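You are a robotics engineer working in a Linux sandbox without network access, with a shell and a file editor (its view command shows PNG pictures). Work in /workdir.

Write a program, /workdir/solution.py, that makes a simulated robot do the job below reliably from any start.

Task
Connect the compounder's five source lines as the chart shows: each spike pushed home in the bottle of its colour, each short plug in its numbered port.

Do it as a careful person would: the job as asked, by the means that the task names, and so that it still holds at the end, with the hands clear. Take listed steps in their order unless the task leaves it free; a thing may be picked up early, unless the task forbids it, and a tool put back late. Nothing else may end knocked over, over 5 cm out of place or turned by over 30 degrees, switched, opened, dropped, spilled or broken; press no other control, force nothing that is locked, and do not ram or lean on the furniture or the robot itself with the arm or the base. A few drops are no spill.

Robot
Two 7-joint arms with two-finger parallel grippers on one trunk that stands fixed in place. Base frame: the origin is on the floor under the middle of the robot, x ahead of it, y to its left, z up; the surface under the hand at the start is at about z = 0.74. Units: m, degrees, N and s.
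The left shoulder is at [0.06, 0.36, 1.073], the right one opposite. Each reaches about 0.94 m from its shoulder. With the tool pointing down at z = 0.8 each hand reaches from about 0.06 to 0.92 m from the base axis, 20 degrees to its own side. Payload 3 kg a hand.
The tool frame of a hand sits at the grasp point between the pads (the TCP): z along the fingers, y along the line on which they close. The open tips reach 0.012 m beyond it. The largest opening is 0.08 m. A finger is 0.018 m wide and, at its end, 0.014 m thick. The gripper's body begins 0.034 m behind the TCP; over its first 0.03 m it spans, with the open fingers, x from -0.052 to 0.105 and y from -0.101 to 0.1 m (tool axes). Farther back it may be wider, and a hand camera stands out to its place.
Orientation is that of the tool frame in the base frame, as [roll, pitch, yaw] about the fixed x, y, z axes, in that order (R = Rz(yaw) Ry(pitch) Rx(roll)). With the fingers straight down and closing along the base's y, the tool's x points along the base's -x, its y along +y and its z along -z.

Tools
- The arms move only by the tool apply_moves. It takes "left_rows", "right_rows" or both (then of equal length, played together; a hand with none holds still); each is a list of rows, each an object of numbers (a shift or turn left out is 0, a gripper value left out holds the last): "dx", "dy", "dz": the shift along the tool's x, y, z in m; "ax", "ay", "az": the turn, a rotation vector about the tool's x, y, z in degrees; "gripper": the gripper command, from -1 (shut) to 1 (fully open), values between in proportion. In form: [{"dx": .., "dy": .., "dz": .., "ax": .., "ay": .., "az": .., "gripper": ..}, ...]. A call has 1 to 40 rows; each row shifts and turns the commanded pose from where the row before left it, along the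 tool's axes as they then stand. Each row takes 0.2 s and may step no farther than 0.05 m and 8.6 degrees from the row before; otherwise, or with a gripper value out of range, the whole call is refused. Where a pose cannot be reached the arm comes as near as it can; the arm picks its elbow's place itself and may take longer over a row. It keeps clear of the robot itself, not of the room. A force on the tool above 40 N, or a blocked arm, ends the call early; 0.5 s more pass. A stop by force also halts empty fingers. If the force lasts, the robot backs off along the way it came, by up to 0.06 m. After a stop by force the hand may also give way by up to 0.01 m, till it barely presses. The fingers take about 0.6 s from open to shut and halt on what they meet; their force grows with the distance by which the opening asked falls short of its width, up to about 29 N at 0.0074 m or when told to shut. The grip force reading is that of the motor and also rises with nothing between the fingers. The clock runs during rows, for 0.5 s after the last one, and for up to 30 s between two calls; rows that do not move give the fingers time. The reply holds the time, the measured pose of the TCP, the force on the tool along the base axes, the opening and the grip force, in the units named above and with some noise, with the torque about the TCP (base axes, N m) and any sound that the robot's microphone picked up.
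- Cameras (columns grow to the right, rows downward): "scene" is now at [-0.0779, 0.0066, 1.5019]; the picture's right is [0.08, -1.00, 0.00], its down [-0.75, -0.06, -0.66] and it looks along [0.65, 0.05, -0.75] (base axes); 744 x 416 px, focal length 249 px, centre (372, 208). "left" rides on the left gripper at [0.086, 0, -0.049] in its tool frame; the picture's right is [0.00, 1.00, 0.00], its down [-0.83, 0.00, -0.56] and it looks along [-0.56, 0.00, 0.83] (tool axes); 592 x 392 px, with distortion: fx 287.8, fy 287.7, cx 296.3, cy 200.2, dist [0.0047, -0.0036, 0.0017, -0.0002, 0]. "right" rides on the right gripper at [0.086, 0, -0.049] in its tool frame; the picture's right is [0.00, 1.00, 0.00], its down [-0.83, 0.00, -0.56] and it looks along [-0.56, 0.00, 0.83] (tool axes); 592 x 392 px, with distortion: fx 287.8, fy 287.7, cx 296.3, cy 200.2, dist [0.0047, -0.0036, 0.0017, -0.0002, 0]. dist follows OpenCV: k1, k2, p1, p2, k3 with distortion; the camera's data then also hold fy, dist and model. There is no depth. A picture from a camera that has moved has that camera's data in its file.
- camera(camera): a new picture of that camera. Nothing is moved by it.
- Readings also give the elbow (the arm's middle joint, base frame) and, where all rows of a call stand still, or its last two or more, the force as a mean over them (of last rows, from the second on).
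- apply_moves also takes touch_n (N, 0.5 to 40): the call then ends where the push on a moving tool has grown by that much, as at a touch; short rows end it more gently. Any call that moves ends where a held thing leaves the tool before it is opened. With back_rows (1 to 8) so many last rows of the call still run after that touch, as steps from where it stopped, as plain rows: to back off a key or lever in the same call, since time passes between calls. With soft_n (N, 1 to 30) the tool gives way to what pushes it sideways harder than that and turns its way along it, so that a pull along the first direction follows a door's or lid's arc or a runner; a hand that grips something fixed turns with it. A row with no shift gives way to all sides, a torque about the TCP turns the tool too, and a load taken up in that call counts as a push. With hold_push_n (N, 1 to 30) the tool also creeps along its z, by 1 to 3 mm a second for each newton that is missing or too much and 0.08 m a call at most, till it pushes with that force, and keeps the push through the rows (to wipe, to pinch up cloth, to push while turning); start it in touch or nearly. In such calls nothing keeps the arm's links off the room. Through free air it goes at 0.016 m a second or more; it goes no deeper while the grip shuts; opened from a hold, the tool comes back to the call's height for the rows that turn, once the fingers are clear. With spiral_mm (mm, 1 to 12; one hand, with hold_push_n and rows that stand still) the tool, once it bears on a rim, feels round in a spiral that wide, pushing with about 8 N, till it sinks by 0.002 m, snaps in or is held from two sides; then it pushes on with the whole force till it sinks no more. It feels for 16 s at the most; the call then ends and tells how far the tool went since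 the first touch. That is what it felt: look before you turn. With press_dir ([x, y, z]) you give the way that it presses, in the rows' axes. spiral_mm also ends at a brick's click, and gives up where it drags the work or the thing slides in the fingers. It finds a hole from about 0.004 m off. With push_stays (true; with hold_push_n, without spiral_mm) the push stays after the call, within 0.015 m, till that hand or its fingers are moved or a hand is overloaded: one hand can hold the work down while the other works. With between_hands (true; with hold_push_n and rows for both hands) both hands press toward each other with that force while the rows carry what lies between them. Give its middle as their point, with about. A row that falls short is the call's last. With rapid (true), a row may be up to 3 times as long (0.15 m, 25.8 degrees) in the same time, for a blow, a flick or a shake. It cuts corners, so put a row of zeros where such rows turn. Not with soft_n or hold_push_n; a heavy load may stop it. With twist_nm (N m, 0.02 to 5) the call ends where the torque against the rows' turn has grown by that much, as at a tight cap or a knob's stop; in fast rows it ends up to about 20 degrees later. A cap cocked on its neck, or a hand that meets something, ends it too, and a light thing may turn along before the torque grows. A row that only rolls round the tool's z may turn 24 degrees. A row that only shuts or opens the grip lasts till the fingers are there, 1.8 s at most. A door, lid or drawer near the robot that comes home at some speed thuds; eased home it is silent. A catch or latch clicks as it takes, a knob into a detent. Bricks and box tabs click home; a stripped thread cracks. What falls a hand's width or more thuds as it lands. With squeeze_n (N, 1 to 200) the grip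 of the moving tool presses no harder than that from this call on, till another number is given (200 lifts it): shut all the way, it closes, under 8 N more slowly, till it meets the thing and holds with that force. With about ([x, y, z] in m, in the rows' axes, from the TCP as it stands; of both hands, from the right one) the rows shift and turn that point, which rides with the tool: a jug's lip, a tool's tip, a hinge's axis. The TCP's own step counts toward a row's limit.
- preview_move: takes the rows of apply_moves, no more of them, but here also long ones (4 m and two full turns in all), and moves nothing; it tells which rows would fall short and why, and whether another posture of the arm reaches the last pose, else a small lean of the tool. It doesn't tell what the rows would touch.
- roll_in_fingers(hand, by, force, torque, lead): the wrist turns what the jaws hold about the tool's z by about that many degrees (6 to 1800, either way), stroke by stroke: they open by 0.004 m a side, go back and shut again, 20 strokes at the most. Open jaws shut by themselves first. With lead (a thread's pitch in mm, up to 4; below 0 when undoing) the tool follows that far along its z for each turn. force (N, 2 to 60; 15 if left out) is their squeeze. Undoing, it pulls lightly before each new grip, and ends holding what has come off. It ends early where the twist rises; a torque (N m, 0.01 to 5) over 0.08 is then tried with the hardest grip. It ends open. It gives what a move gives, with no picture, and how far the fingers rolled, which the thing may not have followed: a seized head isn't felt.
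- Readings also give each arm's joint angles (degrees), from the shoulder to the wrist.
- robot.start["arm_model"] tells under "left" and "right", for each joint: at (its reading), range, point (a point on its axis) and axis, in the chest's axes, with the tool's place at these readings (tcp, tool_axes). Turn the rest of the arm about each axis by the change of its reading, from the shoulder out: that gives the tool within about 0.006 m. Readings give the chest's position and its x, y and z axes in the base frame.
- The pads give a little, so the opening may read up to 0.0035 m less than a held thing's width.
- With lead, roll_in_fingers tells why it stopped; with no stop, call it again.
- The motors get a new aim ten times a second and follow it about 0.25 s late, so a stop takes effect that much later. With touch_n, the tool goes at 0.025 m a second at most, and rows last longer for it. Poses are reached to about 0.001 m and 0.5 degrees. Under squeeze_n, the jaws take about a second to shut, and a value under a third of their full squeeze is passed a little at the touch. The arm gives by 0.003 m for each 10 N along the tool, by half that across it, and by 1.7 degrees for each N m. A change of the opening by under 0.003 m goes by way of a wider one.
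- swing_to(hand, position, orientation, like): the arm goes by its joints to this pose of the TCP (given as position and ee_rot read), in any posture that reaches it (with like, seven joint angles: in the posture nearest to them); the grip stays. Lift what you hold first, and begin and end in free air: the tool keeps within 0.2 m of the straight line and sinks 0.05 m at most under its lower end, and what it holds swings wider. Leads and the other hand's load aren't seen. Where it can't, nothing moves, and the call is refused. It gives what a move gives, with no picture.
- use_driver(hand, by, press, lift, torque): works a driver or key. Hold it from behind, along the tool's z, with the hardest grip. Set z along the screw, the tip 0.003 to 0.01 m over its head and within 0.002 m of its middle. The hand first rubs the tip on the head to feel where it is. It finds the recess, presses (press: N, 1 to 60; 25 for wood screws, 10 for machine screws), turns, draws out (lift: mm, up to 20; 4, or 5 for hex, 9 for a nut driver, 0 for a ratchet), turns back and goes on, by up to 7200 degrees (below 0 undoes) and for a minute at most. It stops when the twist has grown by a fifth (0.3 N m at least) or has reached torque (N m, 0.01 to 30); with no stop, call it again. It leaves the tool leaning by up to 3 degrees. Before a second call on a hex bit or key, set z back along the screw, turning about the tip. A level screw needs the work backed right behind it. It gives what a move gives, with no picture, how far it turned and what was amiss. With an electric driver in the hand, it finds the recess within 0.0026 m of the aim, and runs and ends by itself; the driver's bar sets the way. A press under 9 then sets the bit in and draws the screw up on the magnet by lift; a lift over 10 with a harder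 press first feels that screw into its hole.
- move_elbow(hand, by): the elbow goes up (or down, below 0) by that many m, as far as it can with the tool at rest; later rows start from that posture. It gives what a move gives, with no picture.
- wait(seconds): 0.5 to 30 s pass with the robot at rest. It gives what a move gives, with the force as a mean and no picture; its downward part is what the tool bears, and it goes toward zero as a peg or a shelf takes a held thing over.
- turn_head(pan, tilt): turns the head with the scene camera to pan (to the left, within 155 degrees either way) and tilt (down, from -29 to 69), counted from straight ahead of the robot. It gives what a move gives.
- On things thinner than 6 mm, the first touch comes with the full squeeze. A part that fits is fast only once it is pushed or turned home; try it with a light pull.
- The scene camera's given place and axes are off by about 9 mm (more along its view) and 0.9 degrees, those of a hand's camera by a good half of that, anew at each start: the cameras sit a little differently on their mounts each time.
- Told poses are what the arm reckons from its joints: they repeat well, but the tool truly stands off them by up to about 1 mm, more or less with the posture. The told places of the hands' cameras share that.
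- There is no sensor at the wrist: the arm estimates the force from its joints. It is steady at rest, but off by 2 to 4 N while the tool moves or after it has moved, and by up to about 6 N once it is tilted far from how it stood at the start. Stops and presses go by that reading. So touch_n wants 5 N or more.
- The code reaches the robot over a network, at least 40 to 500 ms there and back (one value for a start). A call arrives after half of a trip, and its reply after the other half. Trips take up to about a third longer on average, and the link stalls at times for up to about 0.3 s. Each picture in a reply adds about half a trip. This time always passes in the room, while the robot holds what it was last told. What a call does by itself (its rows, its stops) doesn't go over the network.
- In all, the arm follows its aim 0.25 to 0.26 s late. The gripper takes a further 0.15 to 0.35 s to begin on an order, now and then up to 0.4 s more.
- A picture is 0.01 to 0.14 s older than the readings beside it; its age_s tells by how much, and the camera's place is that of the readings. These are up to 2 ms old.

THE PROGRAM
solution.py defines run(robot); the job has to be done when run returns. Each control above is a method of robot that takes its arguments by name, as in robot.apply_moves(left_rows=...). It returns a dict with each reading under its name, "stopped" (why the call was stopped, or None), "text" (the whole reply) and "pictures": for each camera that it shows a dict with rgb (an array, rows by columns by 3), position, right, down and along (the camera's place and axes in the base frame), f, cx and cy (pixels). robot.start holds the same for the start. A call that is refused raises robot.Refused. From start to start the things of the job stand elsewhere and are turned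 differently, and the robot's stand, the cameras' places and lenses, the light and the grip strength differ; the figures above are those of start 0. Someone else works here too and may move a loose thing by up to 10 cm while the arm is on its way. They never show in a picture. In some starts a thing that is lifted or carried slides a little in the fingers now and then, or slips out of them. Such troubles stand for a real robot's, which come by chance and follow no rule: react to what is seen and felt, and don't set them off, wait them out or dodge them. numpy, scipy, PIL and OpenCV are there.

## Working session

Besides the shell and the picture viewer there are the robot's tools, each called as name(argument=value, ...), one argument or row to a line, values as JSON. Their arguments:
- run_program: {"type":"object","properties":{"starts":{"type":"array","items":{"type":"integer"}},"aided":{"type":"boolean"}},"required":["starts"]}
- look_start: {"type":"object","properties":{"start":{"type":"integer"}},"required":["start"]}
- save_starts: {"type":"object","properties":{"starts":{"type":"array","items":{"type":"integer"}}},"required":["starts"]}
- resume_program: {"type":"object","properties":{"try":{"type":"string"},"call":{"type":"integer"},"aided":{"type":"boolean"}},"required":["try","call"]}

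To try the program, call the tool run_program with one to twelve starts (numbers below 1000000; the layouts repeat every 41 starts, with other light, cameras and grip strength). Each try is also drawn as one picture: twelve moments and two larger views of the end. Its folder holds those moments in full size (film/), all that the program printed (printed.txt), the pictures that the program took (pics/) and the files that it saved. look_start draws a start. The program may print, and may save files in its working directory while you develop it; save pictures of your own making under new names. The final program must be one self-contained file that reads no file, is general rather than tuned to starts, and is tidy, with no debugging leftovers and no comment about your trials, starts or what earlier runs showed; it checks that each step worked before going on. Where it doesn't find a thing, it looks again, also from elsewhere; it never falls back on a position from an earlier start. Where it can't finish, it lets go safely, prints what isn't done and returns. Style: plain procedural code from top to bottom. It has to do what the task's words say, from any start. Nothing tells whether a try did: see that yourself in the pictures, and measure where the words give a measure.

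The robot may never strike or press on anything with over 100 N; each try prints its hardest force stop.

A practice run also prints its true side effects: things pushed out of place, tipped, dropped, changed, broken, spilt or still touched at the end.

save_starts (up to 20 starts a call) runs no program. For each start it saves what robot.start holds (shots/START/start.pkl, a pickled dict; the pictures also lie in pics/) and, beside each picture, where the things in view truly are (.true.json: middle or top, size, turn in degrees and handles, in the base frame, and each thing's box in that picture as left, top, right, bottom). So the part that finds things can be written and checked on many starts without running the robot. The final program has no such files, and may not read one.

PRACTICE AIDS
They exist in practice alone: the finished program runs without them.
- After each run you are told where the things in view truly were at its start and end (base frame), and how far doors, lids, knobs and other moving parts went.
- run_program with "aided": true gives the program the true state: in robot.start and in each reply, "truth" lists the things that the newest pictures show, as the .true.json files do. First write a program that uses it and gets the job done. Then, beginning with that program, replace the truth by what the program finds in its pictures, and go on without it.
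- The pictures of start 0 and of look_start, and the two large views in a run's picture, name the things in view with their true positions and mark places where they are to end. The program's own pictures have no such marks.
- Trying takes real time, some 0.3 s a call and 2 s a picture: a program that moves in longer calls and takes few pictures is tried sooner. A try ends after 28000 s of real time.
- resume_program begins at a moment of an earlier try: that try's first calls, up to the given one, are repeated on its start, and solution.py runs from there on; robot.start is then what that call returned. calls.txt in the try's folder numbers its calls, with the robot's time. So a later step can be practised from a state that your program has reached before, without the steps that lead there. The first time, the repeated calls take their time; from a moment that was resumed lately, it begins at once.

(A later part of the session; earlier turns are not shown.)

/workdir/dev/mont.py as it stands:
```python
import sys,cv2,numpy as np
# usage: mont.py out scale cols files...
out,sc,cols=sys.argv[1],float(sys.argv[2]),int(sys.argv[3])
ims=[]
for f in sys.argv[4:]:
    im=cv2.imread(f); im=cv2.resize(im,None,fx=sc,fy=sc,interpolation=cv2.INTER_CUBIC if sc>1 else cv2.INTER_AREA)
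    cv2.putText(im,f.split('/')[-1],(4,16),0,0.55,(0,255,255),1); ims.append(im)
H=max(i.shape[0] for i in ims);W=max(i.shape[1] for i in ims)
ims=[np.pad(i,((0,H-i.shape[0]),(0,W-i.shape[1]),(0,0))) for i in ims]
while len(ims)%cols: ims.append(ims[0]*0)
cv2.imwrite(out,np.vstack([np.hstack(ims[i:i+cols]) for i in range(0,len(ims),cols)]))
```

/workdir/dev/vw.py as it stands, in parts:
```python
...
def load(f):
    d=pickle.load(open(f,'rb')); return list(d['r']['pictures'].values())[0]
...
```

resume_program(
  try="runs/014_start0",
  call=253,
  aided=true,
)

```text
start 0: the program ran to its end; ended at 564 s after 56 calls; force stops 1, the hardest at 40 N; side effects: none; picture: runs/015_start0/film.png
truly, at the start (base frame, m): red source line middle [0.536, -0.242, 0.743]; red line spike middle [0.664, -0.271, 0.747], turned -113.0 degrees; red line plug middle [0.645, -0.311, 0.746], turned -113.0 degrees; yellow source line middle [0.496, 0.404, 0.743]; yellow line spike middle [0.624, 0.374, 0.747], turned -113.0 degrees; yellow line plug middle [0.605, 0.335, 0.746], turned -113.0 degrees; blue source line middle [0.648, -0.331, 0.743]; blue line spike middle [0.78, -0.323, 0.747], turned -118.0 degrees; blue line plug middle [0.757, -0.361, 0.746], turned -118.0 degrees; green source line middle [0.635, -0.211, 0.743]; green line spike middle [0.745, -0.178, 0.747], turned -61.0 degrees; green line plug middle [0.764, -0.218, 0.746], turned -61.0 degrees; purple source line middle [0.614, 0.255, 0.743]; purple line spike middle [0.742, 0.286, 0.747], turned -86.0 degrees; purple line plug middle [0.743, 0.242, 0.746], turned -86.0 degrees; potassium bottle middle [0.688, 0.152, 0.814], turned -80.0 degrees
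truly, at the end (base frame, m): red source line middle [0.589, 0.099, 0.834]; red line spike middle [0.686, 0.146, 0.876], turned 99.0 degrees; red line plug middle [0.578, 0.016, 0.771], turned -80.0 degrees; yellow source line middle [0.609, 0.169, 0.844]; yellow line spike middle [0.697, 0.098, 0.875], turned 104.0 degrees; yellow line plug middle [0.557, 0.128, 0.771], turned -80.0 degrees; blue source line middle [0.659, -0.06, 0.843]; blue line spike middle [0.708, 0.04, 0.872], turned 94.0 degrees; blue line plug middle [0.599, -0.096, 0.772], turned -79.0 degrees; green source line middle [0.644, 0.079, 0.852]; green line spike middle [0.717, -0.014, 0.878], turned 94.0 degrees; green line plug middle [0.568, 0.072, 0.772], turned -80.0 degrees; purple source line middle [0.643, -0.121, 0.831]; purple line spike middle [0.729, -0.072, 0.872], turned -91.0 degrees; purple line plug middle [0.588, -0.04, 0.771], turned 101.0 degrees; rotor disc middle [0.435, -0.602, 0.744], turned -80.0 degrees
.8, 17.5, -11.3, 114.3, -35.7, 62.6, 15.4] None
swing right t 531.2 [0.4596, 0.0517, 0.9605] [88.3, 19.8, -28.0, 124.2, -73.3, 62.6, -3.9] None
swing right t 533.4 [0.4595, 0.0523, 0.9599] [101.6, 20.9, -41.9, 138.3, -122.4, 63.9, -13.1] None
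mv 536.3 [0.6319 0.1414 0.9406] 0.0004 [-1.1, -2.2, 2.7] ['stops so far: 1, the hardest at 40 N']
[-1.1, -2.2, 2.7]
mv 537.7 [0.6814 0.1507 0.9256] 0.0005 [-1.6, -1.2, 1.8] ['stops so far: 1, the hardest at 40 N']
[-1.6, -1.2, 1.8] [  72.7   54.   -35.6   87.9 -121.9   41.4  -15.5]
mv 538.9 [0.6811 0.151  0.9069] 0.0011 [-0.4, -1.8, 3.3] ['stops so far: 1, the hardest at 40 N']
544.2 [0.0003 0.0001 0.0151] [-0.2, -1.7, 2.9] ['the right tool went since the first touch: [-0.0003, 0.0, -0.0103]', 'stops so far: 1, the hardest at 40 N', 'stopped in row 3 (right hand): it sank and bears again, or is held from two sides; the commanded pose is now the measured one']
grip 545.6 0.0307 0.2 [-0.9, -2.9, 2.2] None
mv 547.0 [0.6523 0.1452 0.8809] 0.0005 [0.0, -0.6, 2.2] ['stops so far: 1, the hardest at 40 N']
mv 549.2 [0.5544 0.1277 0.9608] 0.0007 [0.3, -1.8, 1.1] ['stops so far: 1, the hardest at 40 N']
mv 550.8 [0.4562 0.1097 1.0402] 0.0006 [-0.5, -0.2, 1.5] ['stops so far: 1, the hardest at 40 N']
swing right t 554.5 [0.4558, 0.1097, 1.0407] [32.2, 13.6, 19.2, 106.1, -5.2, 61.2, 42.9] None
mv 555.8 [0.5195 0.0503 1.0601] 0.0006 [-2.2, 1.5, -0.6] ['stops so far: 1, the hardest at 40 N']
mv 557.9 [ 0.4505 -0.0012  0.9297] 0.0013 [-1.8, 0.9, 0.8] ['stops so far: 1, the hardest at 40 N']
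mv 559.5 [ 0.4513 -0.0005  0.9997] 0.0011 [-2.0, -0.3, 0.4] ['stops so far: 1, the hardest at 40 N']
mv 563.1 [ 0.4002 -0.5007  1.0502] 0.0008 [-1.8, 1.4, 0.4] ['stops so far: 1, the hardest at 40 N']
red source line [0.589, 0.099, 0.834] None None
red line spike [0.686, 0.146, 0.876] 99.0 4
red line plug [0.578, 0.016, 0.771] -80.0 91
yellow source line [0.609, 0.169, 0.844] None None
yellow line spike [0.697, 0.098, 0.875] 104.0 2
yellow line plug [0.557, 0.128, 0.771] -80.0 90
blue source line [0.659, -0.06, 0.843] None None
blue line spike [0.708, 0.04, 0.872] 94.0 0
blue line plug [0.599, -0.096, 0.772] -79.0 90
green source line [0.644, 0.079, 0.852] None None
green line spike [0.717, -0.014, 0.878] 94.0 2
green line plug [0.568, 0.072, 0.772] -80.0 90
purple source line [0.643, -0.121, 0.831] None None
purple line spike [0.729, -0.072, 0.872] -91.0 0
purple line plug [0.588, -0.04, 0.771] 101.0 90
rotor disc [0.435, -0.602, 0.744] -80.0 0
```

```bash
cd /workdir; cat runs/015_start0/printed.txt | cut -c1-330 | head -20; python dev/mont.py v/a.png 1 3 $(ls runs/015_start0/pics/*.png | tail -9)
```

```text
mv 467.6 [0.4508 0.4086 0.852 ] 0.0032 [-1.1, 0.2, 0.0] []
mv 471.0 [0.4527 0.4069 0.7522] 0.0042 [-0.4, 0.8, 2.1] ['stops so far: 1, the hardest at 40 N', 'stopped in row 6 (left hand): the force on the tool passed its limit at 40 N (the readings are from after the stop); the commanded pose is now the measured one']
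mv 472.0 [0.4526 0.4066 0.7531] 0.0007 [-1.2, 1.3, 2.2] ['stops so far: 1, the hardest at 40 N']
grip 473.5 0.0158 28.6 [-1.1, 1.1, 2.0] None
mv 474.7 [0.4518 0.4066 0.8035] 0.0005 [-1.5, 1.2, -0.2] ['stops so far: 1, the hardest at 40 N']
mv 477.6 [0.4549 0.079  0.96  ] 0.0013 [-2.5, 0.8, 0.4] ['stops so far: 1, the hardest at 40 N']
level [  75.2628   49.7461  -45.8361  112.271  -113.0816   48.2009   -8.6302] 49.25394794249171
swing left t 479.4 [0.4547, 0.079, 0.9597] [59.2, 5.7, -14.9, 129.2, -29.9, 62.8, 18.4] None
swing left t 481.3 [0.4547, 0.0798, 0.9602] [87.5, 10.2, -34.1, 134.4, -61.6, 68.8, -6.6] None
swing left t 483.2 [0.4547, 0.0797, 0.9606] [108.4, 15.4, -50.3, 148.3, -102.6, 73.0, -17.8] None
mv 486.1 [0.6421 0.0835 0.9399] 0.0016 [0.7, 1.8, -0.7] ['stops so far: 1, the hardest at 40 N']
[0.7, 1.8, -0.7]
mv 487.5 [0.6919 0.0944 0.9264] 0.0005 [-0.4, 1.9, -0.2] ['stops so far: 1, the hardest at 40 N']
[-0.4, 1.9, -0.2] [  76.3   45.6  -47.4  113.8 -114.2   47.6  -11.2]
mv 488.9 [0.6916 0.095  0.9055] 0.0009 [-0.9, 1.0, 0.8] ['stops so far: 1, the hardest at 40 N']
493.9 [0.     0.0007 0.0211] [0.7, 1.2, 1.8] ['the left tool went since the first touch: [-0.0007, 0.0001, -0.0099]', 'stops so far: 1, the hardest at 40 N', 'stopped in row 3 (left hand): it sank and bears again, or is held from two sides; the commanded pose is now the measured one']
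grip 495.4 0.0304 0.0 [1.0, 1.9, 0.7] None
mv 496.8 [0.6629 0.0883 0.8869] 0.0005 [2.2, 2.5, -1.4] ['stops so far: 1, the hardest at 40 N']
mv 499.0 [0.565  0.0645 0.9667] 0.0009 [0.1, 1.6, -2.2] ['stops so far: 1, the hardest at 40 N']
mv 500.6 [0.4678 0.0418 1.0463] 0.0006 [0.2, 0.6, -2.3] ['stops so far: 1, the hardest at 40 N']
```

View /workdir/v/a.png

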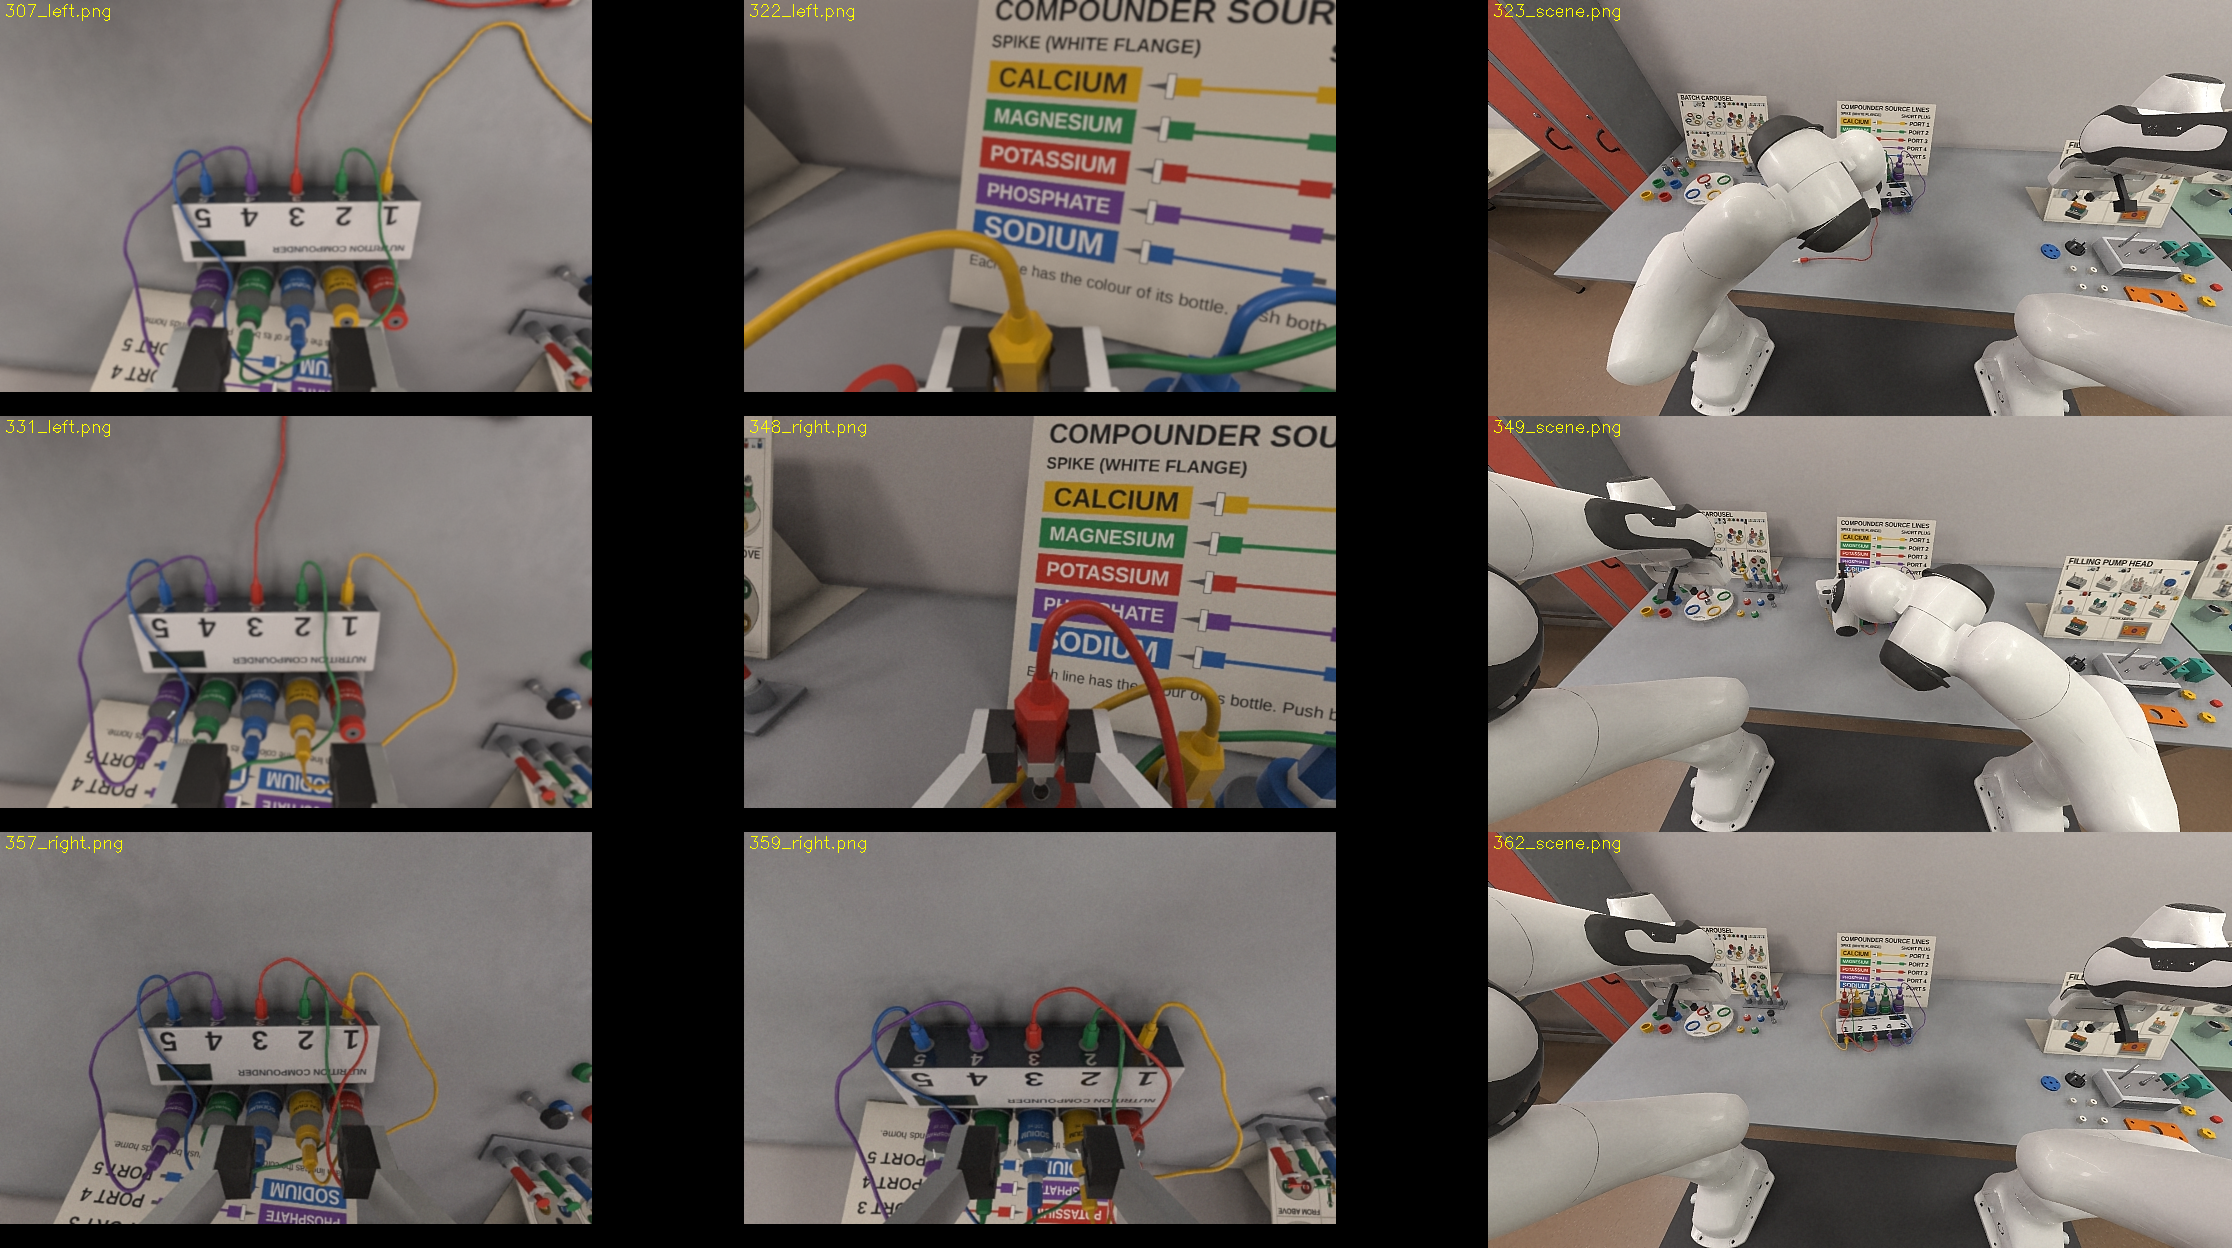

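```bash
cd /workdir; python - <<'E'
import json,glob,collections,numpy as np,pickle
names=collections.Counter(); C={}
for s in range(20):
    T={}
    for f in glob.glob(f'shots/{s}/pics/*.true.json'):
        for t in json.load(open(f))['things']: T[t['name']]=t
    for f in glob.glob(f'runs/008_start{s}/*.pkl'):
        for t in pickle.load(open(f,'rb'))['r'].get('truth',[]): T[t['name']]=t
    names.update(T.keys())
    c=T.get('nutrition compounder')
    if c is None:
        for i,n in enumerate(['potassium','calcium','sodium','magnesium','phosphate']):
            b=T.get(n+' bottle')
            if b:
                a=np.radians(b['yaw']+90); e=np.array([np.cos(a),np.sin(a),0]); f=np.array([-e[1],e[0],0])
                c=dict(centre=list(np.array(b['centre'])-0.044*e-(2-i)*0.057*f),yaw=b['yaw']); break
    if c: C[s]=(round(c['centre'][0],4),round(c['centre'][1],4),c['yaw']+90)
    ch=[(n,t['centre'],t.get('size'),t.get('yaw')) for n,t in T.items() if 'chart' in n or 'card' in n]
    print(s,C.get(s),ch)
pickle.dump(C,open('dev/ctruth.pkl','wb'))
print([n for n in names if 'line' not in n])
E
```

```text
0 (0.665, 0.032, 10.0) []
1 (0.675, -0.024, -2.0) []
2 (0.735, 0.132, 2.0) []
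3 (np.float64(0.7122), np.float64(-0.0177), -4.0) []
4 (0.679, 0.032, 16.0) []
5 (0.7, -0.07, -13.0) []
6 (np.float64(0.7103), np.float64(0.033), 8.0) []
7 (np.float64(0.677), np.float64(0.0176), -2.0) []
8 (0.652, 0.115, 1.0) []
9 (0.72, 0.133, -5.0) []
10 (np.float64(0.6333), np.float64(0.0312), -6.0) []
11 (np.float64(0.7281), np.float64(-0.0188), 4.0) []
12 (np.float64(0.684), np.float64(0.0952), 1.0) []
13 (np.float64(0.673), np.float64(0.0405), 2.0) []
14 (np.float64(0.696), np.float64(-0.0535), 2.0) []
15 (np.float64(0.647), np.float64(0.045), 0.0) []
16 (0.73, 0.133, -4.0) []
17 (0.696, -0.071, -14.0) []
18 (np.float64(0.6619), np.float64(0.1284), -10.0) []
19 (0.713, -0.013, -5.0) []
['potassium bottle', 'nutrition compounder', 'carrying knob', 'red syringe', 'phosphate bottle', 'rotor disc', 'magnesium bottle', 'calcium bottle', 'pump roller', 'green vial adapter']
```

```bash
mkdir -p /workdir/src; cd /workdir; cat > src/a_base.py <<'E'
"""Connect the compounder's five source lines as its chart shows.

The program finds the compounder, reads the chart and the bottle caps, and
calibrates both hand cameras on the ports. It seats all plugs first, laying
each spike end out on the free table, and then seats the spikes.
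"""
import warnings

import cv2
import numpy as np
from scipy import ndimage
from scipy.optimize import least_squares, minimize
from scipy.sparse.csgraph import dijkstra, minimum_spanning_tree
from scipy.spatial import cKDTree
from scipy.spatial.distance import cdist
from scipy.spatial.transform import Rotation

HANDS = ("left", "right")
SIDE = {"left": 1, "right": -1}
UP = np.array([0.0, 0.0, 1.0])
TABLE = 0.74
FINGERTIP = 0.012           # how far the tips reach beyond the TCP
TRAVEL_Z = 1.06             # a hand at this height clears everything on the table

# The compounder, measured from the middle of its front face.
PITCH = 0.057
PORT_Z = TABLE + 0.031
HOUSING_Z = TABLE + 0.062
CAP_Z = TABLE + 0.126
BOTTLE_DEPTH = 0.124
UNIT_DEPTH = 0.16
UNIT_HALF_WIDTH = 0.15
SLOTS = np.arange(2, -3, -1) * PITCH        # ports and bottles, from left to right

# The lines. A connector's place is the middle of its coloured body.
CABLE = 0.42
BODY = 0.027
AXIS_Z = {"plug": TABLE + 0.0065, "spike": TABLE + 0.0075}
HUES = {"red": 22.0, "yellow": 78.0, "green": 172.0, "blue": 250.0, "purple": 310.0}

state = {}


class Setback(Exception):
    """A step did not work out; the caller tidies up and tries again."""


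# ---------------------------------------------------------------- geometry

def toward(yaw):
    """Level unit vector(s) for heading(s) in degrees."""
    angle = np.radians(yaw)
    return np.stack([np.cos(angle), np.sin(angle), np.zeros_like(angle)], -1)


def bearing(vector):
    return np.degrees(np.arctan2(vector[..., 1], vector[..., 0]))


def at_height(point, z):
    return np.array([point[0], point[1], z])


def tool(yaw, tilt=0.0):
    """Tool axes with the fingers down, leaning by tilt toward yaw, and the camera trailing."""
    angles = np.stack(np.broadcast_arrays(yaw, 180.0 - np.asarray(tilt)), -1)
    return Rotation.from_euler("ZY", angles, degrees=True).as_matrix()


def level_tool(yaw):
    """Tool axes with the fingers level toward yaw and the camera on top."""
    return tool(yaw + 180.0, -90.0)


def on_unit(depth, side, z, unit=None):
    """Point(s) so far behind the compounder's face and to the left of its middle."""
    x, y, yaw = state["unit"] if unit is None else unit
    cos, sin = np.cos(np.radians(yaw)), np.sin(np.radians(yaw))
    return np.stack(np.broadcast_arrays(x + depth * cos - side * sin, y + depth * sin + side * cos, z), -1)


def in_frame(points, origin, yaw):
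    """Table points as (ahead, to the left) of an origin that faces yaw."""
    cos, sin = np.cos(np.radians(yaw)), np.sin(np.radians(yaw))
    dx, dy = points[..., 0] - origin[0], points[..., 1] - origin[1]
    return dx * cos + dy * sin, dy * cos - dx * sin

E
cat > src/b_arm.py <<'E'

# ---------------------------------------------------------------- arm model

def forward(hand, angles):
    """TCP, tool axes, joint points and joint axes for each row of joint angles."""
    model = state["model"][hand]
    turn = np.tile(state["chest_axes"], (len(angles), 1, 1))
    shift = np.tile(state["chest"], (len(angles), 1))
    points, axes = [], []
    for i in range(7):
        axis, point = np.array(model["axis"][i]), np.array(model["point"][i])
        points.append(turn @ point + shift)
        axes.append(turn @ axis)
        joint = Rotation.from_rotvec(np.outer(angles[:, i] - model["at"][i], axis), degrees=True).as_matrix()
        shift = shift + np.einsum("nij,nj->ni", turn, point - joint @ point)
        turn = turn @ joint
    return (turn @ np.array(model["tcp"]) + shift, turn @ np.array(model["tool_axes"]).T,
            np.stack(points, 1), np.stack(axes, 1))


def inverse(hand, position, orientation, seeds):
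    """Joint angles near each seed, and their room to the joint limits (below 0: no solution)."""
    low, high = np.array(state["model"][hand]["range"]).T
    angles = np.clip(np.atleast_2d(seeds).astype(float), low, high)
    for _ in range(25):
        tcp, axes, points, joint_axes = forward(hand, angles)
        twist = Rotation.from_matrix(orientation @ axes.transpose(0, 2, 1)).as_rotvec()
        error = np.hstack([position - tcp, 0.3 * twist])
        jacobian = np.concatenate([np.cross(joint_axes, tcp[:, None] - points), 0.3 * joint_axes], 2)
        damped = jacobian.transpose(0, 2, 1) @ jacobian + 1e-4 * np.eye(6)
        change = (jacobian @ np.linalg.solve(damped, error[..., None]))[..., 0]
        change *= np.minimum(1.0, 0.4 / (np.abs(change).max(1, keepdims=True) + 1e-9))
        angles = np.clip(angles + np.degrees(change), low, high)
    solved = (np.linalg.norm(error, axis=1) < 5e-4) & (points[:, 3, 2] > TABLE + 0.28)
    return angles, np.where(solved, np.minimum(angles - low, high - angles).min(1), -1.0)


def shoulder_bearing(hand, position):
    return bearing(np.asarray(position)[..., :2] - [0.06, 0.36 * SIDE[hand]])


def wrist_turn(hand, position, yaw):
    """Reading of the last joint, about, for a hand that points down with this heading."""
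    turn = SIDE[hand] * (yaw - shoulder_bearing(hand, position))
    return (turn + 225.0) % 360.0 - 225.0


def downward_posture(hand, positions, yaws, tilt=0.0):
    """Elbow-up joint angles for downward poses, and their room to the joint limits."""
    positions, yaws = np.atleast_2d(positions), np.atleast_1d(yaws)
    seeds = np.tile([0.0, 20.0, 0.0, 100.0, 0.0, 55.0, 0.0], (len(positions), 1))
    seeds[:, 0] = -SIDE[hand] * shoulder_bearing(hand, positions)
    seeds[:, 6] = wrist_turn(hand, positions, yaws)
    return inverse(hand, positions, tool(yaws, tilt), seeds)


def within_reach(hand, positions, yaws, tilt=0.0):
    return downward_posture(hand, positions, yaws, tilt)[1] > 10.0


# ---------------------------------------------------------------- moving

def keep(reply):
    """Note a reply's readings and sounds."""
    state["reading"] = reply
    state["sounds"] += [line for line in reply["text"].splitlines() if line.startswith("heard")]
    return reply


def heard(word, since):
    return any(word in line for line in state["sounds"][since:])


def pose(hand):
    reading = state["reading"]
    return (np.array(reading[hand + "_position"]),
            Rotation.from_euler("xyz", reading[hand + "_ee_rot"], degrees=True).as_matrix())


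def opening(hand):
    return state["reading"][hand + "_opening"]


def joints(hand):
    return np.array(state["reading"][hand + "_joint angles"])


def send(hand, rows, **options):
    return keep(state["robot"].apply_moves(**{hand + "_rows": rows}, **options))


def gripper_value(width):
    return float(np.clip(width / 0.04 - 1.0, -1.0, 1.0))


def grip(hand, width):
    send(hand, [{"gripper": gripper_value(width)}])


def follow(hand, positions, orientations, width=None, **options):
    """Go through these poses, a row each. True if nothing stopped the hand."""
    position, orientation = pose(hand)
    rows = []
    for next_position, next_orientation in zip(positions, orientations):
        shift = orientation.T @ (next_position - position)
        turn = Rotation.from_matrix(orientation.T @ next_orientation).as_rotvec(degrees=True)
        rows.append(dict(zip(("dx", "dy", "dz", "ax", "ay", "az"), map(float, (*shift, *turn)))))
        position, orientation = next_position, next_orientation
    if width is not None:
        rows[0]["gripper"] = gripper_value(width)
    return not any(send(hand, rows[i:i + 40], **options)["stopped"] for i in range(0, len(rows), 40))


def slide(hand, goal, orientation=None, step=0.02, width=None, **options):
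    """Go straight to a pose by the shortest turn. True if nothing stopped the hand."""
    position, now = pose(hand)
    turn = np.zeros(3) if orientation is None else Rotation.from_matrix(now.T @ orientation).as_rotvec()
    count = int(max(np.linalg.norm(goal - position) / step, np.degrees(np.linalg.norm(turn)) / 7.0)) + 1
    shares = np.arange(1, count + 1)[:, None] / count
    return follow(hand, position + shares * (goal - position),
                  now @ Rotation.from_rotvec(shares * turn).as_matrix(), width, **options)


def check_arrival(hand, unstopped, goal, tolerance=0.012):
    if not unstopped:
        raise Setback(f"the {hand} hand was stopped on its way")
    if np.linalg.norm(pose(hand)[0] - goal) > tolerance:
        raise Setback(f"the {hand} hand fell short of its goal")


def move(hand, goal, orientation=None, step=0.02, width=None):
    check_arrival(hand, slide(hand, goal, orientation, step, width), goal)


def fly(hand, goal, yaw, tilt=0.0, step=0.045, width=None):
    """Go straight to a downward pose, turning the way that the wrist has room for."""
    position, now = pose(hand)
    yaw_now = bearing(now[:, 1]) - 90.0
    tilt_now = np.degrees(np.arctan2(now[:, 2] @ toward(yaw_now), -now[2, 2]))
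    expected = (SIDE[hand] * (wrist_turn(hand, goal, yaw) - joints(hand)[6])
                + shoulder_bearing(hand, goal) - shoulder_bearing(hand, position))
    swing = expected + (yaw - yaw_now - expected + 180.0) % 360.0 - 180.0
    count = int(max(np.linalg.norm(goal - position) / step, np.hypot(swing, tilt - tilt_now) / 7.5)) + 1
    shares = np.arange(1, count + 1) / count
    unstopped = follow(hand, position + shares[:, None] * (goal - position),
                       tool(yaw_now + shares * swing, tilt_now + shares * (tilt - tilt_now)), width)
    check_arrival(hand, unstopped, goal)


def rise(hand, z, step=0.04):
    """Go straight up to a height, as far as the arm reaches."""
    position = pose(hand)[0]
    if position[2] < z - 0.005:
        slide(hand, at_height(position, z), step=step)


def change_posture(hand, goal, orientation, angles, stages=1):
    """Swing the arm to a pose in the given posture; more stages keep the TCP nearer the straight line."""
    start, start_angles = pose(hand)[0], joints(hand)
    for share in np.arange(1, stages + 1) / stages:
        position = start + share * (goal - start)
        like = start_angles + share * (angles - start_angles)
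        axes = orientation if share == 1 else forward(hand, like[None])[1][0]
        like = inverse(hand, position, axes, like)[0][0]
        with warnings.catch_warnings():
            warnings.simplefilter("ignore")         # a level hand is a gimbal lock of these angles
            euler = Rotation.from_matrix(axes).as_euler("xyz", degrees=True)
        reply = keep(state["robot"].swing_to(hand=hand, position=position.tolist(),
                                             orientation=euler.tolist(), like=like.tolist()))
        check_arrival(hand, not reply["stopped"], position)


def park(hand):
    """Put a hand out of the way at its own side."""
    place, yaw = np.array([0.33, 0.66 * SIDE[hand], TRAVEL_Z + 0.04]), 30.0 * SIDE[hand]
    if np.linalg.norm(pose(hand)[0] - place) > 0.02:
        rise(hand, TRAVEL_Z)
        fly(hand, place, yaw)


def make_way(hand):
    """Park the other hand so that this one can work."""
    park(HANDS[hand == "left"])

E
cat > src/c_unit.py <<'E'

# ---------------------------------------------------------------- pictures

def take(camera):
    """A new picture, with its colours balanced on its greys."""
    shot = dict(state["robot"].camera(camera=camera)["pictures"][camera], camera=camera)
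    return balanced(shot)


def balanced(shot):
    image = np.asarray(shot["rgb"], np.float32)
    pixels = image[::4, ::4].reshape(-1, 3)
    pixels = pixels[pixels.mean(1) > 40.0]
    grey = np.median(pixels, 0)
    for _ in range(2):
        scaled = pixels / grey
        tint = np.ptp(scaled, axis=1) / scaled.mean(1)
        grey = np.median(pixels[tint <= np.median(tint)], 0)
    return dict(shot, image=image / grey)


def camera_pose(shot, mount=None):
    """Place and axes (right, down, along as columns) of the camera, corrected for how it sits on its mount."""
    mount = state["mount"][shot["camera"]] if mount is None else mount
    axes = np.array([shot["right"], shot["down"], shot["along"]]).T
    return np.array(shot["position"]) + axes @ mount[:3], axes @ Rotation.from_rotvec(mount[3:]).as_matrix()


def project(shot, points, mount=None):
    """Pixels (column, row) of points in the base frame."""
    place, axes = camera_pose(shot, mount)
    local = (points - place) @ axes
    depth = np.maximum(local[..., 2], 1e-3)
    x, y = np.clip(local[..., 0] / depth, -3.0, 3.0), np.clip(local[..., 1] / depth, -3.0, 3.0)
    k1, k2, p1, p2, k3 = shot.get("dist", [0.0] * 5)
    r2 = x * x + y * y
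    gain = 1.0 + r2 * (k1 + r2 * (k2 + r2 * k3))
    return np.stack([shot["f"] * (x * gain + 2 * p1 * x * y + p2 * (r2 + 2 * x * x)) + shot["cx"],
                     shot.get("fy", shot["f"]) * (y * gain + p1 * (r2 + 2 * y * y) + 2 * p2 * x * y) + shot["cy"]], -1)


def sample(image, pixels, outside=0.0):
    """Values of an image at an array of pixels (rows by columns by 2)."""
    return cv2.remap(image, pixels.astype(np.float32), None, cv2.INTER_LINEAR,
                     borderMode=cv2.BORDER_CONSTANT, borderValue=(outside,) * 4)


def chroma(image):
    """Strength and hue (degrees) of the colour of each pixel."""
    red, green, blue = np.moveaxis(image, -1, 0)
    light = image.mean(-1) + 0.15
    a, b = (red - green) * 0.866 / light, ((red + green) / 2 - blue) / light
    return np.hypot(a, b), np.degrees(np.arctan2(b, a))


def colour_maps(image):
    """For each colour of the lines, how strongly each pixel has it."""
    strength, hue = chroma(image)
    nearest = np.argmin([np.abs((hue - own + 180.0) % 360.0 - 180.0) for own in HUES.values()], 0)
    return {colour: np.where(nearest == i, strength, 0.0).astype(np.float32) for i, colour in enumerate(HUES)}


# ---------------------------------------------------------------- compounder and chart

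def search_unit(shot, xs, ys, yaws):
    """The pose on this grid where a picture looks most like the compounder, and how much."""
    light = np.log(cv2.GaussianBlur(shot["image"].mean(2), (0, 0), 0.8) + 0.05)
    strength = cv2.GaussianBlur(chroma(shot["image"])[0], (0, 0), 1.5)
    gaps = np.array([-2.45, -1.5, -0.5, 0.5, 1.5, 2.45]) * PITCH
    x, y = (grid.reshape(-1, 1) for grid in np.meshgrid(xs, ys))
    best = (-np.inf, None)
    for yaw in yaws:
        def at(image, depth, side, z):
            return sample(image, project(shot, on_unit(depth, side, z, (x, y, yaw))), -1.0)
        face = np.maximum(at(light, 0.0, gaps, PORT_Z - 0.016), at(light, 0.0, gaps, PORT_Z + 0.016))
        dark = face.mean(1)
        top = at(light, 0.014, gaps, HOUSING_Z) - face
        table = at(light, -0.02, gaps, TABLE) - face
        ends = at(light, 0.0, np.array([-1.0, 1.0]) * (UNIT_HALF_WIDTH + 0.03), PORT_Z - 0.016).min(1) - dark
        rings = (at(light, 0.0, SLOTS + 0.006, PORT_Z) + at(light, 0.0, SLOTS - 0.006, PORT_Z)).mean(1) / 2 - dark
        bottles = np.minimum(at(strength, BOTTLE_DEPTH - 0.014, SLOTS, CAP_Z - 0.006), 0.5).mean(1)
        score = (np.minimum(top, 1.5).mean(1) + np.minimum(top.min(1), 1.0) + np.minimum(table, 1.0).mean(1)
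                 + np.minimum(ends, 0.7) + 2.0 * np.minimum(rings, 1.0) + 2.0 * bottles)
        i = score.argmax()
        if score[i] > best[0]:
            best = (score[i], np.array([x[i, 0], y[i, 0], yaw]))
    return best


def find_hole(shot, centre, across, along, outer, search):
    """Pixel of a dark hole in a lighter ring that lies near centre in the given plane, or None."""
    cell = 0.00025

    def grid(half):
        steps = np.arange(-round(half / cell), round(half / cell) + 1) * cell
        return np.meshgrid(steps, steps)
    a, b = grid(outer + 0.0015 + search)
    patch = sample(shot["image"].mean(2), project(shot, centre + a[..., None] * across + b[..., None] * along), np.nan)
    if np.isnan(patch).any():
        return None
    radius = np.hypot(*grid(outer + 0.0015))
    ring = (radius > 0.0027) & ((radius < outer) | (outer < 0.006))
    match = cv2.matchTemplate(patch, cv2.GaussianBlur(ring.astype(np.float32), (0, 0), 2.5), cv2.TM_CCOEFF_NORMED)
    _, score, _, (i, j) = cv2.minMaxLoc(match)
    if score < 0.75 or not (0 < i < len(match) - 1 and 0 < j < len(match) - 1):
        return None
    return project(shot, centre + (i * cell - search) * across + (j * cell - search) * along)


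def find_ports(shot, unit, search=0.006):
    """Pixels of the open ports that a picture shows, by their place in the row."""
    across = toward(unit[2] + 90.0)
    found = {i: find_hole(shot, on_unit(0.0, side, PORT_Z, unit), across, UP, 0.01, search)
             for i, side in enumerate(SLOTS)}
    return {i: pixel for i, pixel in found.items() if pixel is not None}

E
cat > dev/t1.py <<'E'
import sys,glob,pickle,time
exec(''.join(open(f).read() for f in sorted(glob.glob('src/[a-c]_*.py'))))
state['mount']={c:np.zeros(6) for c in('scene','left','right')}
C=pickle.load(open('dev/ctruth.pkl','rb'))
for s in range(20):
    shots=[pickle.load(open(f'shots/{s}/start.pkl','rb'))['pictures']['scene']]
    shots+=[pickle.load(open(f,'rb'))['r']['pictures']['scene'] for f in glob.glob(f'runs/008_start{s}/scene0.pkl')]
    c=C[s]; t=np.r_[np.array(c[:2])-0.08*toward(c[2])[:2],c[2]]
    for sh in shots:
        t0=time.time(); sh=balanced(dict(sh,camera='scene'))
        sc,u=search_unit(sh,np.arange(0.4,0.85,0.006),np.arange(-0.35,0.35,0.006),np.arange(-32,33,4))
        print(s,round(sc,2),((u-t)*[1000,1000,1]).round(),round(time.time()-t0,1),end=' | ')
    print()
d=pickle.load(open('shots/0/start.pkl','rb')); print(d.keys())
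E
python dev/t1.py
```

```text
0 5.9 [ -0. -20.   2.] 0.2 | 0 6.06 [ -0. -20.   2.] 0.2 | 
1 6.08 [-27.  -5.   2.] 0.2 | 1 6.11 [-27.  -5.   2.] 0.2 | 
2 5.44 [ 9. 13. -2.] 0.2 | 2 5.69 [ 9. 13. -2.] 0.2 | 
3 5.36 [-34.  10.   0.] 0.2 | 
4 6.02 [  8. -12.   0.] 0.2 | 4 6.03 [  8. -12.   0.] 0.2 | 
5 6.17 [-12.   2.   1.] 0.2 | 5 6.26 [-12.   2.   1.] 0.2 | 
6 5.6 [33. -6.  0.] 0.2 | 
7 6.04 [-29.   2.   2.] 0.2 | 7 6.07 [-29.   2.   2.] 0.2 | 
8 5.98 [-16.  -2.  -1.] 0.2 | 8 5.96 [-16.  -2.  -1.] 0.2 | 
9 5.98 [18.  8.  1.] 0.2 | 9 5.84 [18.  8.  1.] 0.2 | 
10 6.09 [-16.  18.  -2.] 0.2 | 
11 5.58 [16. 10.  0.] 0.2 | 11 5.66 [16. 10.  0.] 0.2 | 
12 6.14 [-18.   6.  -1.] 0.2 | 
13 6.07 [-1. 14. -2.] 0.2 | 
14 6.04 [-24.  18.   2.] 0.2 | 
15 6.16 [-11.  -5.   0.] 0.2 | 
16 5.84 [8. 3. 0.] 0.2 | 16 5.93 [8. 3. 0.] 0.2 | 
17 6.03 [ 28. -10.  -2.] 0.2 | 17 6.36 [ 28. -10.  -2.] 0.2 | 
18 5.89 [-15.  -6.   2.] 0.2 | 
19 5.82 [  1. -14.   1.] 0.2 | 19 5.81 [  1. -14.   1.] 0.2 | 
dict_keys(['stopped', 'text', 't', 'left_position', 'left_ee_rot', 'left_force', 'left_ft_torque', 'left_opening', 'left_grasp_force', 'left_joint angles', 'left_elbow', 'right_position', 'right_ee_rot', 'right_force', 'right_ft_torque', 'right_opening', 'right_grasp_force', 'right_joint angles', 'right_elbow', 'chest position', 'chest axes', 'head pan, tilt', 'pictures', 'arm_model'])
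```

```bash
cd /workdir; cat >> src/c_unit.py <<'E'

def look_at(hand, target, distance, yaw, tilt):
    """Point a hand's camera at a target from that distance and take a picture."""
    offset, along = state["lens"][hand]
    fly(hand, target - tool(yaw, tilt) @ (distance * along + offset), yaw, tilt)
    return take(hand)


def read_chart(shot):
    """Colours of the chart's rows from the top down, which is from port 1 on; None if they aren't clear."""
    cell = 0.002
    side, z = np.meshgrid(np.arange(0.34, -0.34, -cell), np.arange(TABLE + 0.4, TABLE + 0.02, -cell))
    maps = colour_maps(sample(shot["image"], project(shot, on_unit(0.28, side, z))))
    labels = {}
    for colour, strength in maps.items():
        mask = ndimage.binary_closing(strength > 0.22, np.ones((3, 9)))
        blobs, count = ndimage.label(ndimage.binary_opening(mask, np.ones((6, 26))))
        if not count:
            return None
        labels[colour] = np.argwhere(blobs == np.bincount(blobs[blobs > 0]).argmax()).mean(0) * cell
    order = sorted(labels, key=lambda colour: labels[colour][0])
    down, across = np.diff([labels[colour] for colour in order], axis=0).T
    stacked = down.min() > 0.6 * down.max() > 0.008 and np.abs(across).max() < 0.03
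    return order if stacked else None


def find_unit_and_chart():
    """Roughly place the compounder and read the chart, with the head or else with a hand's camera."""
    def views():
        yield take("scene")
        for pan in (0.0, 12.0, -12.0):
            keep(state["robot"].turn_head(pan=pan, tilt=45.0))
            yield take("scene")
        for hand in HANDS:
            yield look_at(hand, np.array([0.75, 0.05 * SIDE[hand], CAP_Z]), 0.45, 0.0, 20.0)
            park(hand)
    for shot in views():
        score, state["unit"] = search_unit(shot, np.arange(0.4, 0.85, 0.006), np.arange(-0.35, 0.35, 0.006),
                                           np.arange(-32.0, 33.0, 4.0))
        chart = read_chart(shot) if score > 4.3 else None
        if chart:
            return chart
    raise Setback("the compounder and its chart were not found")


def place_unit_near(shot, reach):
    """The compounder's pose as one picture shows it, near where it is thought to be."""
    unit = state["unit"]
    for span, steps, angle in ((reach, 31, 6.0), (0.004, 9, 1.5)):
        shifts = np.linspace(-span, span, steps)
        score, unit = search_unit(shot, unit[0] + shifts, unit[1] + shifts, unit[2] + np.linspace(-angle, angle, 7))
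    return unit if score > 4.0 else None


def fit_mount(sightings, unit):
    """The camera mount and the compounder's pose that best explain pictures of the ports."""
    def misfit(values):
        errors = [project(shot, on_unit(0.0, SLOTS[list(pixels)], PORT_Z, values[6:]), values[:6])
                  - list(pixels.values()) for shot, pixels in sightings]
        return np.concatenate([np.vstack(errors).ravel(), values[:3] / 0.02, values[3:6] / 0.04])
    fit = least_squares(misfit, np.r_[np.zeros(6), unit], loss="soft_l1", x_scale=[0.001] * 8 + [0.1])
    return fit.x[:6], fit.x[6:], np.sqrt(np.mean(fit.fun ** 2))


def calibrate(hand):
    """Find how a hand's camera sits, and exactly where the compounder is, from several views of the ports."""
    make_way(hand)
    sightings = []
    views = [(0.0, 0.0, 0.3, 0.0), (-45.0, 10.0, 0.2, 0.0), (0.0, 24.0, 0.18, 0.0), (45.0, 10.0, 0.2, 0.0),
             (0.0, 24.0, 0.22, 0.07), (-25.0, 5.0, 0.24, 0.0), (25.0, 5.0, 0.24, 0.0)]
    for turn, tilt, distance, aim_above in views:
        shot = look_at(hand, on_unit(0.0, 0.0, PORT_Z + aim_above), distance, state["unit"][2] + turn, tilt)
        unit = place_unit_near(shot, 0.025 if sightings else 0.06)
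        pixels = {} if unit is None else find_ports(shot, unit)
        if len(pixels) >= 3:
            state["unit"] = state["unit"] if sightings else unit
            sightings.append((shot, pixels))
        if len(sightings) >= 5:
            mount, unit, error = fit_mount(sightings, state["unit"])
            if error < 1.0:
                state["mount"][hand], state["unit"] = mount, unit
                return
    raise Setback(f"the {hand} camera could not be calibrated on the ports")

E
cat > src/z_main.py <<'E'

def begin(robot):
    start = robot.start
    state.update(robot=robot, reading=start, sounds=[], model=start["arm_model"], lens={},
                 chest=np.array(start["chest position"]), chest_axes=np.array(start["chest axes"]).T,
                 mount={camera: np.zeros(6) for camera in ("scene",) + HANDS})
    for hand in HANDS:
        position, orientation = pose(hand)
        camera = start["pictures"][hand]
        state["lens"][hand] = (orientation.T @ (camera["position"] - position), orientation.T @ camera["along"])

E
cat > dev/dbg.py <<'E'

# ------------------------------------------------------------ development only
import pickle, time
np.set_printoptions(precision=4,suppress=True,linewidth=200)
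LOG=open('log.txt','w',buffering=1); NSHOT=[0]
def log(*a): print(f"[{state['reading']['t']:.0f}]",*a,file=LOG)
def take(camera):
    r=state['robot'].camera(camera=camera); shot=dict(r['pictures'][camera],camera=camera); NSHOT[0]+=1
    state['truth']=r.get('truth')
    pickle.dump(dict(shot=shot,truth=r.get('truth'),reading={k:v for k,v in state['reading'].items() if k not in('pictures','truth')},
        unit=state.get('unit'),mount=dict(state['mount'])),open(f's{NSHOT[0]:03d}.pkl','wb'))
    log('shot',NSHOT[0],camera)
    return balanced(shot)
E
cat > dev/e12.py <<'E'
def run(robot):
    begin(robot)
    for hand in HANDS: park(hand)
    chart=find_unit_and_chart(); print(chart,state['unit'])
    for hand in HANDS:
        try: calibrate(hand)
        except Setback as e: print(e)
        print(hand,state['mount'][hand],state['unit'])
        rise(hand,TRAVEL_Z)
        y=state['unit'][2]
        look_at(hand,on_unit(BOTTLE_DEPTH-0.02,0,CAP_Z),0.2,y,-10)
        rise(hand,TRAVEL_Z)
        look_at(hand,np.array([0.70,state['unit'][1]+0.3*SIDE[hand],TABLE]),0.4,0,-20)
        look_at(hand,np.array([0.38,state['unit'][1]+0.22*SIDE[hand],TABLE]),0.4,0,-30)
    print(state['reading']['t'])
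E
cat src/*.py dev/dbg.py dev/e12.py > solution.py; python - <<'E'
import glob,pickle
exec(''.join(open(f).read() for f in sorted(glob.glob('src/*.py'))))
class Rb: pass
for s in range(20):
    r=Rb(); r.start=pickle.load(open(f'shots/{s}/start.pkl','rb')); begin(r)
    sh=balanced(dict(r.start['pictures']['scene'],camera='scene'))
    sc,state['unit']=search_unit(sh,np.arange(0.4,0.85,0.006),np.arange(-0.35,0.35,0.006),np.arange(-32,33,4))
    print(s,read_chart(sh),[(joints(h)[6].round(),wrist_turn(h,pose(h)[0],bearing(pose(h)[1][:,1])-90).round(),downward_posture(h,pose(h)[0],bearing(pose(h)[1][:,1])-90)[1].round()) for h in HANDS])
E
```

```text
0 ['yellow', 'green', 'red', 'purple', 'blue'] [(np.float64(12.0), np.float64(12.0), array([52.])), (np.float64(15.0), np.float64(15.0), array([50.]))]
1 None [(np.float64(20.0), np.float64(20.0), array([65.])), (np.float64(11.0), np.float64(14.0), array([31.]))]
2 None [(np.float64(11.0), np.float64(13.0), array([34.])), (np.float64(12.0), np.float64(11.0), array([66.]))]
3 None [(np.float64(12.0), np.float64(12.0), array([66.])), (np.float64(14.0), np.float64(16.0), array([39.]))]
4 ['yellow', 'green', 'red', 'purple', 'blue'] [(np.float64(11.0), np.float64(11.0), array([68.])), (np.float64(14.0), np.float64(16.0), array([36.]))]
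5 None [(np.float64(20.0), np.float64(20.0), array([70.])), (np.float64(8.0), np.float64(9.0), array([35.]))]
6 None [(np.float64(14.0), np.float64(13.0), array([64.])), (np.float64(13.0), np.float64(13.0), array([41.]))]
7 ['yellow', 'green', 'red', 'purple', 'blue'] [(np.float64(17.0), np.float64(18.0), array([38.])), (np.float64(13.0), np.float64(13.0), array([56.]))]
8 None [(np.float64(11.0), np.float64(13.0), array([35.])), (np.float64(18.0), np.float64(18.0), array([65.]))]
9 ['yellow', 'green', 'red', 'purple', 'blue'] [(np.float64(-48.0), np.float64(-49.0), array([30.])), (np.float64(16.0), np.float64(16.0), array([60.]))]
10 None [(np.float64(15.0), np.float64(14.0), array([59.])), (np.float64(15.0), np.float64(16.0), array([38.]))]
11 None [(np.float64(22.0), np.float64(22.0), array([56.])), (np.float64(9.0), np.float64(9.0), array([46.]))]
12 None [(np.float64(14.0), np.float64(15.0), array([49.])), (np.float64(8.0), np.float64(8.0), array([55.]))]
13 ['yellow', 'green', 'red', 'purple', 'blue'] [(np.float64(22.0), np.float64(23.0), array([51.])), (np.float64(14.0), np.float64(16.0), array([41.]))]
14 None [(np.float64(24.0), np.float64(23.0), array([75.])), (np.float64(-8.0), np.float64(-8.0), array([33.]))]
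15 None [(np.float64(11.0), np.float64(11.0), array([64.])), (np.float64(16.0), np.float64(18.0), array([36.]))]
16 None [(np.float64(9.0), np.float64(9.0), array([45.])), (np.float64(17.0), np.float64(16.0), array([63.]))]
17 None [(np.float64(34.0), np.float64(34.0), array([43.])), (np.float64(6.0), np.float64(8.0), array([34.]))]
18 None [(np.float64(8.0), np.float64(8.0), array([57.])), (np.float64(28.0), np.float64(28.0), array([46.]))]
19 None [(np.float64(28.0), np.float64(28.0), array([58.])), (np.float64(12.0), np.float64(13.0), array([37.]))]
```

```bash
cd /workdir; cat > dev/env.py <<'E'
import glob,pickle,sys,time
exec(''.join(open(f).read() for f in sorted(glob.glob('/workdir/src/*.py'))))
np.set_printoptions(precision=4,suppress=True,linewidth=200)
class Rb: pass
def init(s=0):
    r=Rb(); r.start=pickle.load(open(f'/workdir/shots/{s}/start.pkl','rb')); begin(r); return r
def u8(im): return np.clip(im*125,0,255).astype(np.uint8)
def grid(ims,cols,out,scale=1):
    H=max(i.shape[0] for i in ims);W=max(i.shape[1] for i in ims)
    ims=[np.pad(i,((0,H-i.shape[0]+2),(0,W-i.shape[1]+2),(0,0))) for i in ims]
    while len(ims)%cols: ims.append(ims[0]*0)
    g=np.vstack([np.hstack(ims[i:i+cols]) for i in range(0,len(ims),cols)])
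    cv2.imwrite(out,cv2.resize(g,None,fx=scale,fy=scale,interpolation=cv2.INTER_AREA)[:,:,::-1])
E
python - <<'E'
exec(open('dev/env.py').read())
ims=[]
for s in (0,1,2,4,5,7,8,9,11,16,17,19):
    init(s); sh=balanced(dict(pickle.load(open(f'runs/008_start{s}/scene0.pkl','rb'))['r']['pictures']['scene'],camera='scene'))
    sc,state['unit']=search_unit(sh,np.arange(0.4,0.85,0.006),np.arange(-0.35,0.35,0.006),np.arange(-32,33,4))
    cell=0.002; side, z = np.meshgrid(np.arange(0.34, -0.34, -cell), np.arange(TABLE + 0.4, TABLE + 0.02, -cell))
    im=sample(sh["image"], project(sh, on_unit(0.28, side, z))); ims.append(u8(im))
    st,hu=chroma(im); h,_=np.histogram(hu[st>0.3]%360,np.arange(0,361,10)); print(s,read_chart(sh),[i*10+5 for i in range(36) if h[i]>100])
grid(ims,4,'v/a.png')
E
```

```text
0 ['yellow', 'green', 'red', 'purple', 'blue'] [35, 75, 165, 175, 245, 305]
1 None [35, 45, 75, 155, 165, 245, 305]
2 None [35, 75, 155, 245]
4 None [35, 75, 155, 165, 245, 305]
5 ['yellow', 'green', 'red', 'purple', 'blue'] [35, 45, 65, 75, 85, 155, 165, 175, 245, 305, 315]
7 ['yellow', 'green', 'red', 'purple', 'blue'] [35, 45, 65, 75, 155, 165, 245, 305, 315]
8 ['yellow', 'green', 'red', 'purple', 'blue'] [35, 75, 155, 165, 245, 255, 305]
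9 ['yellow', 'green', 'red', 'purple', 'blue'] [35, 45, 65, 75, 155, 165, 175, 245, 305, 315]
11 ['yellow', 'green', 'red', 'purple', 'blue'] [35, 75, 155, 165, 245, 305]
16 ['yellow', 'green', 'red', 'purple', 'blue'] [35, 75, 155, 165, 245, 255, 305, 315]
17 None [35, 45, 65, 75, 155, 165, 245, 255, 305, 315]
19 None [35, 45, 75, 155, 165, 245, 315]
```

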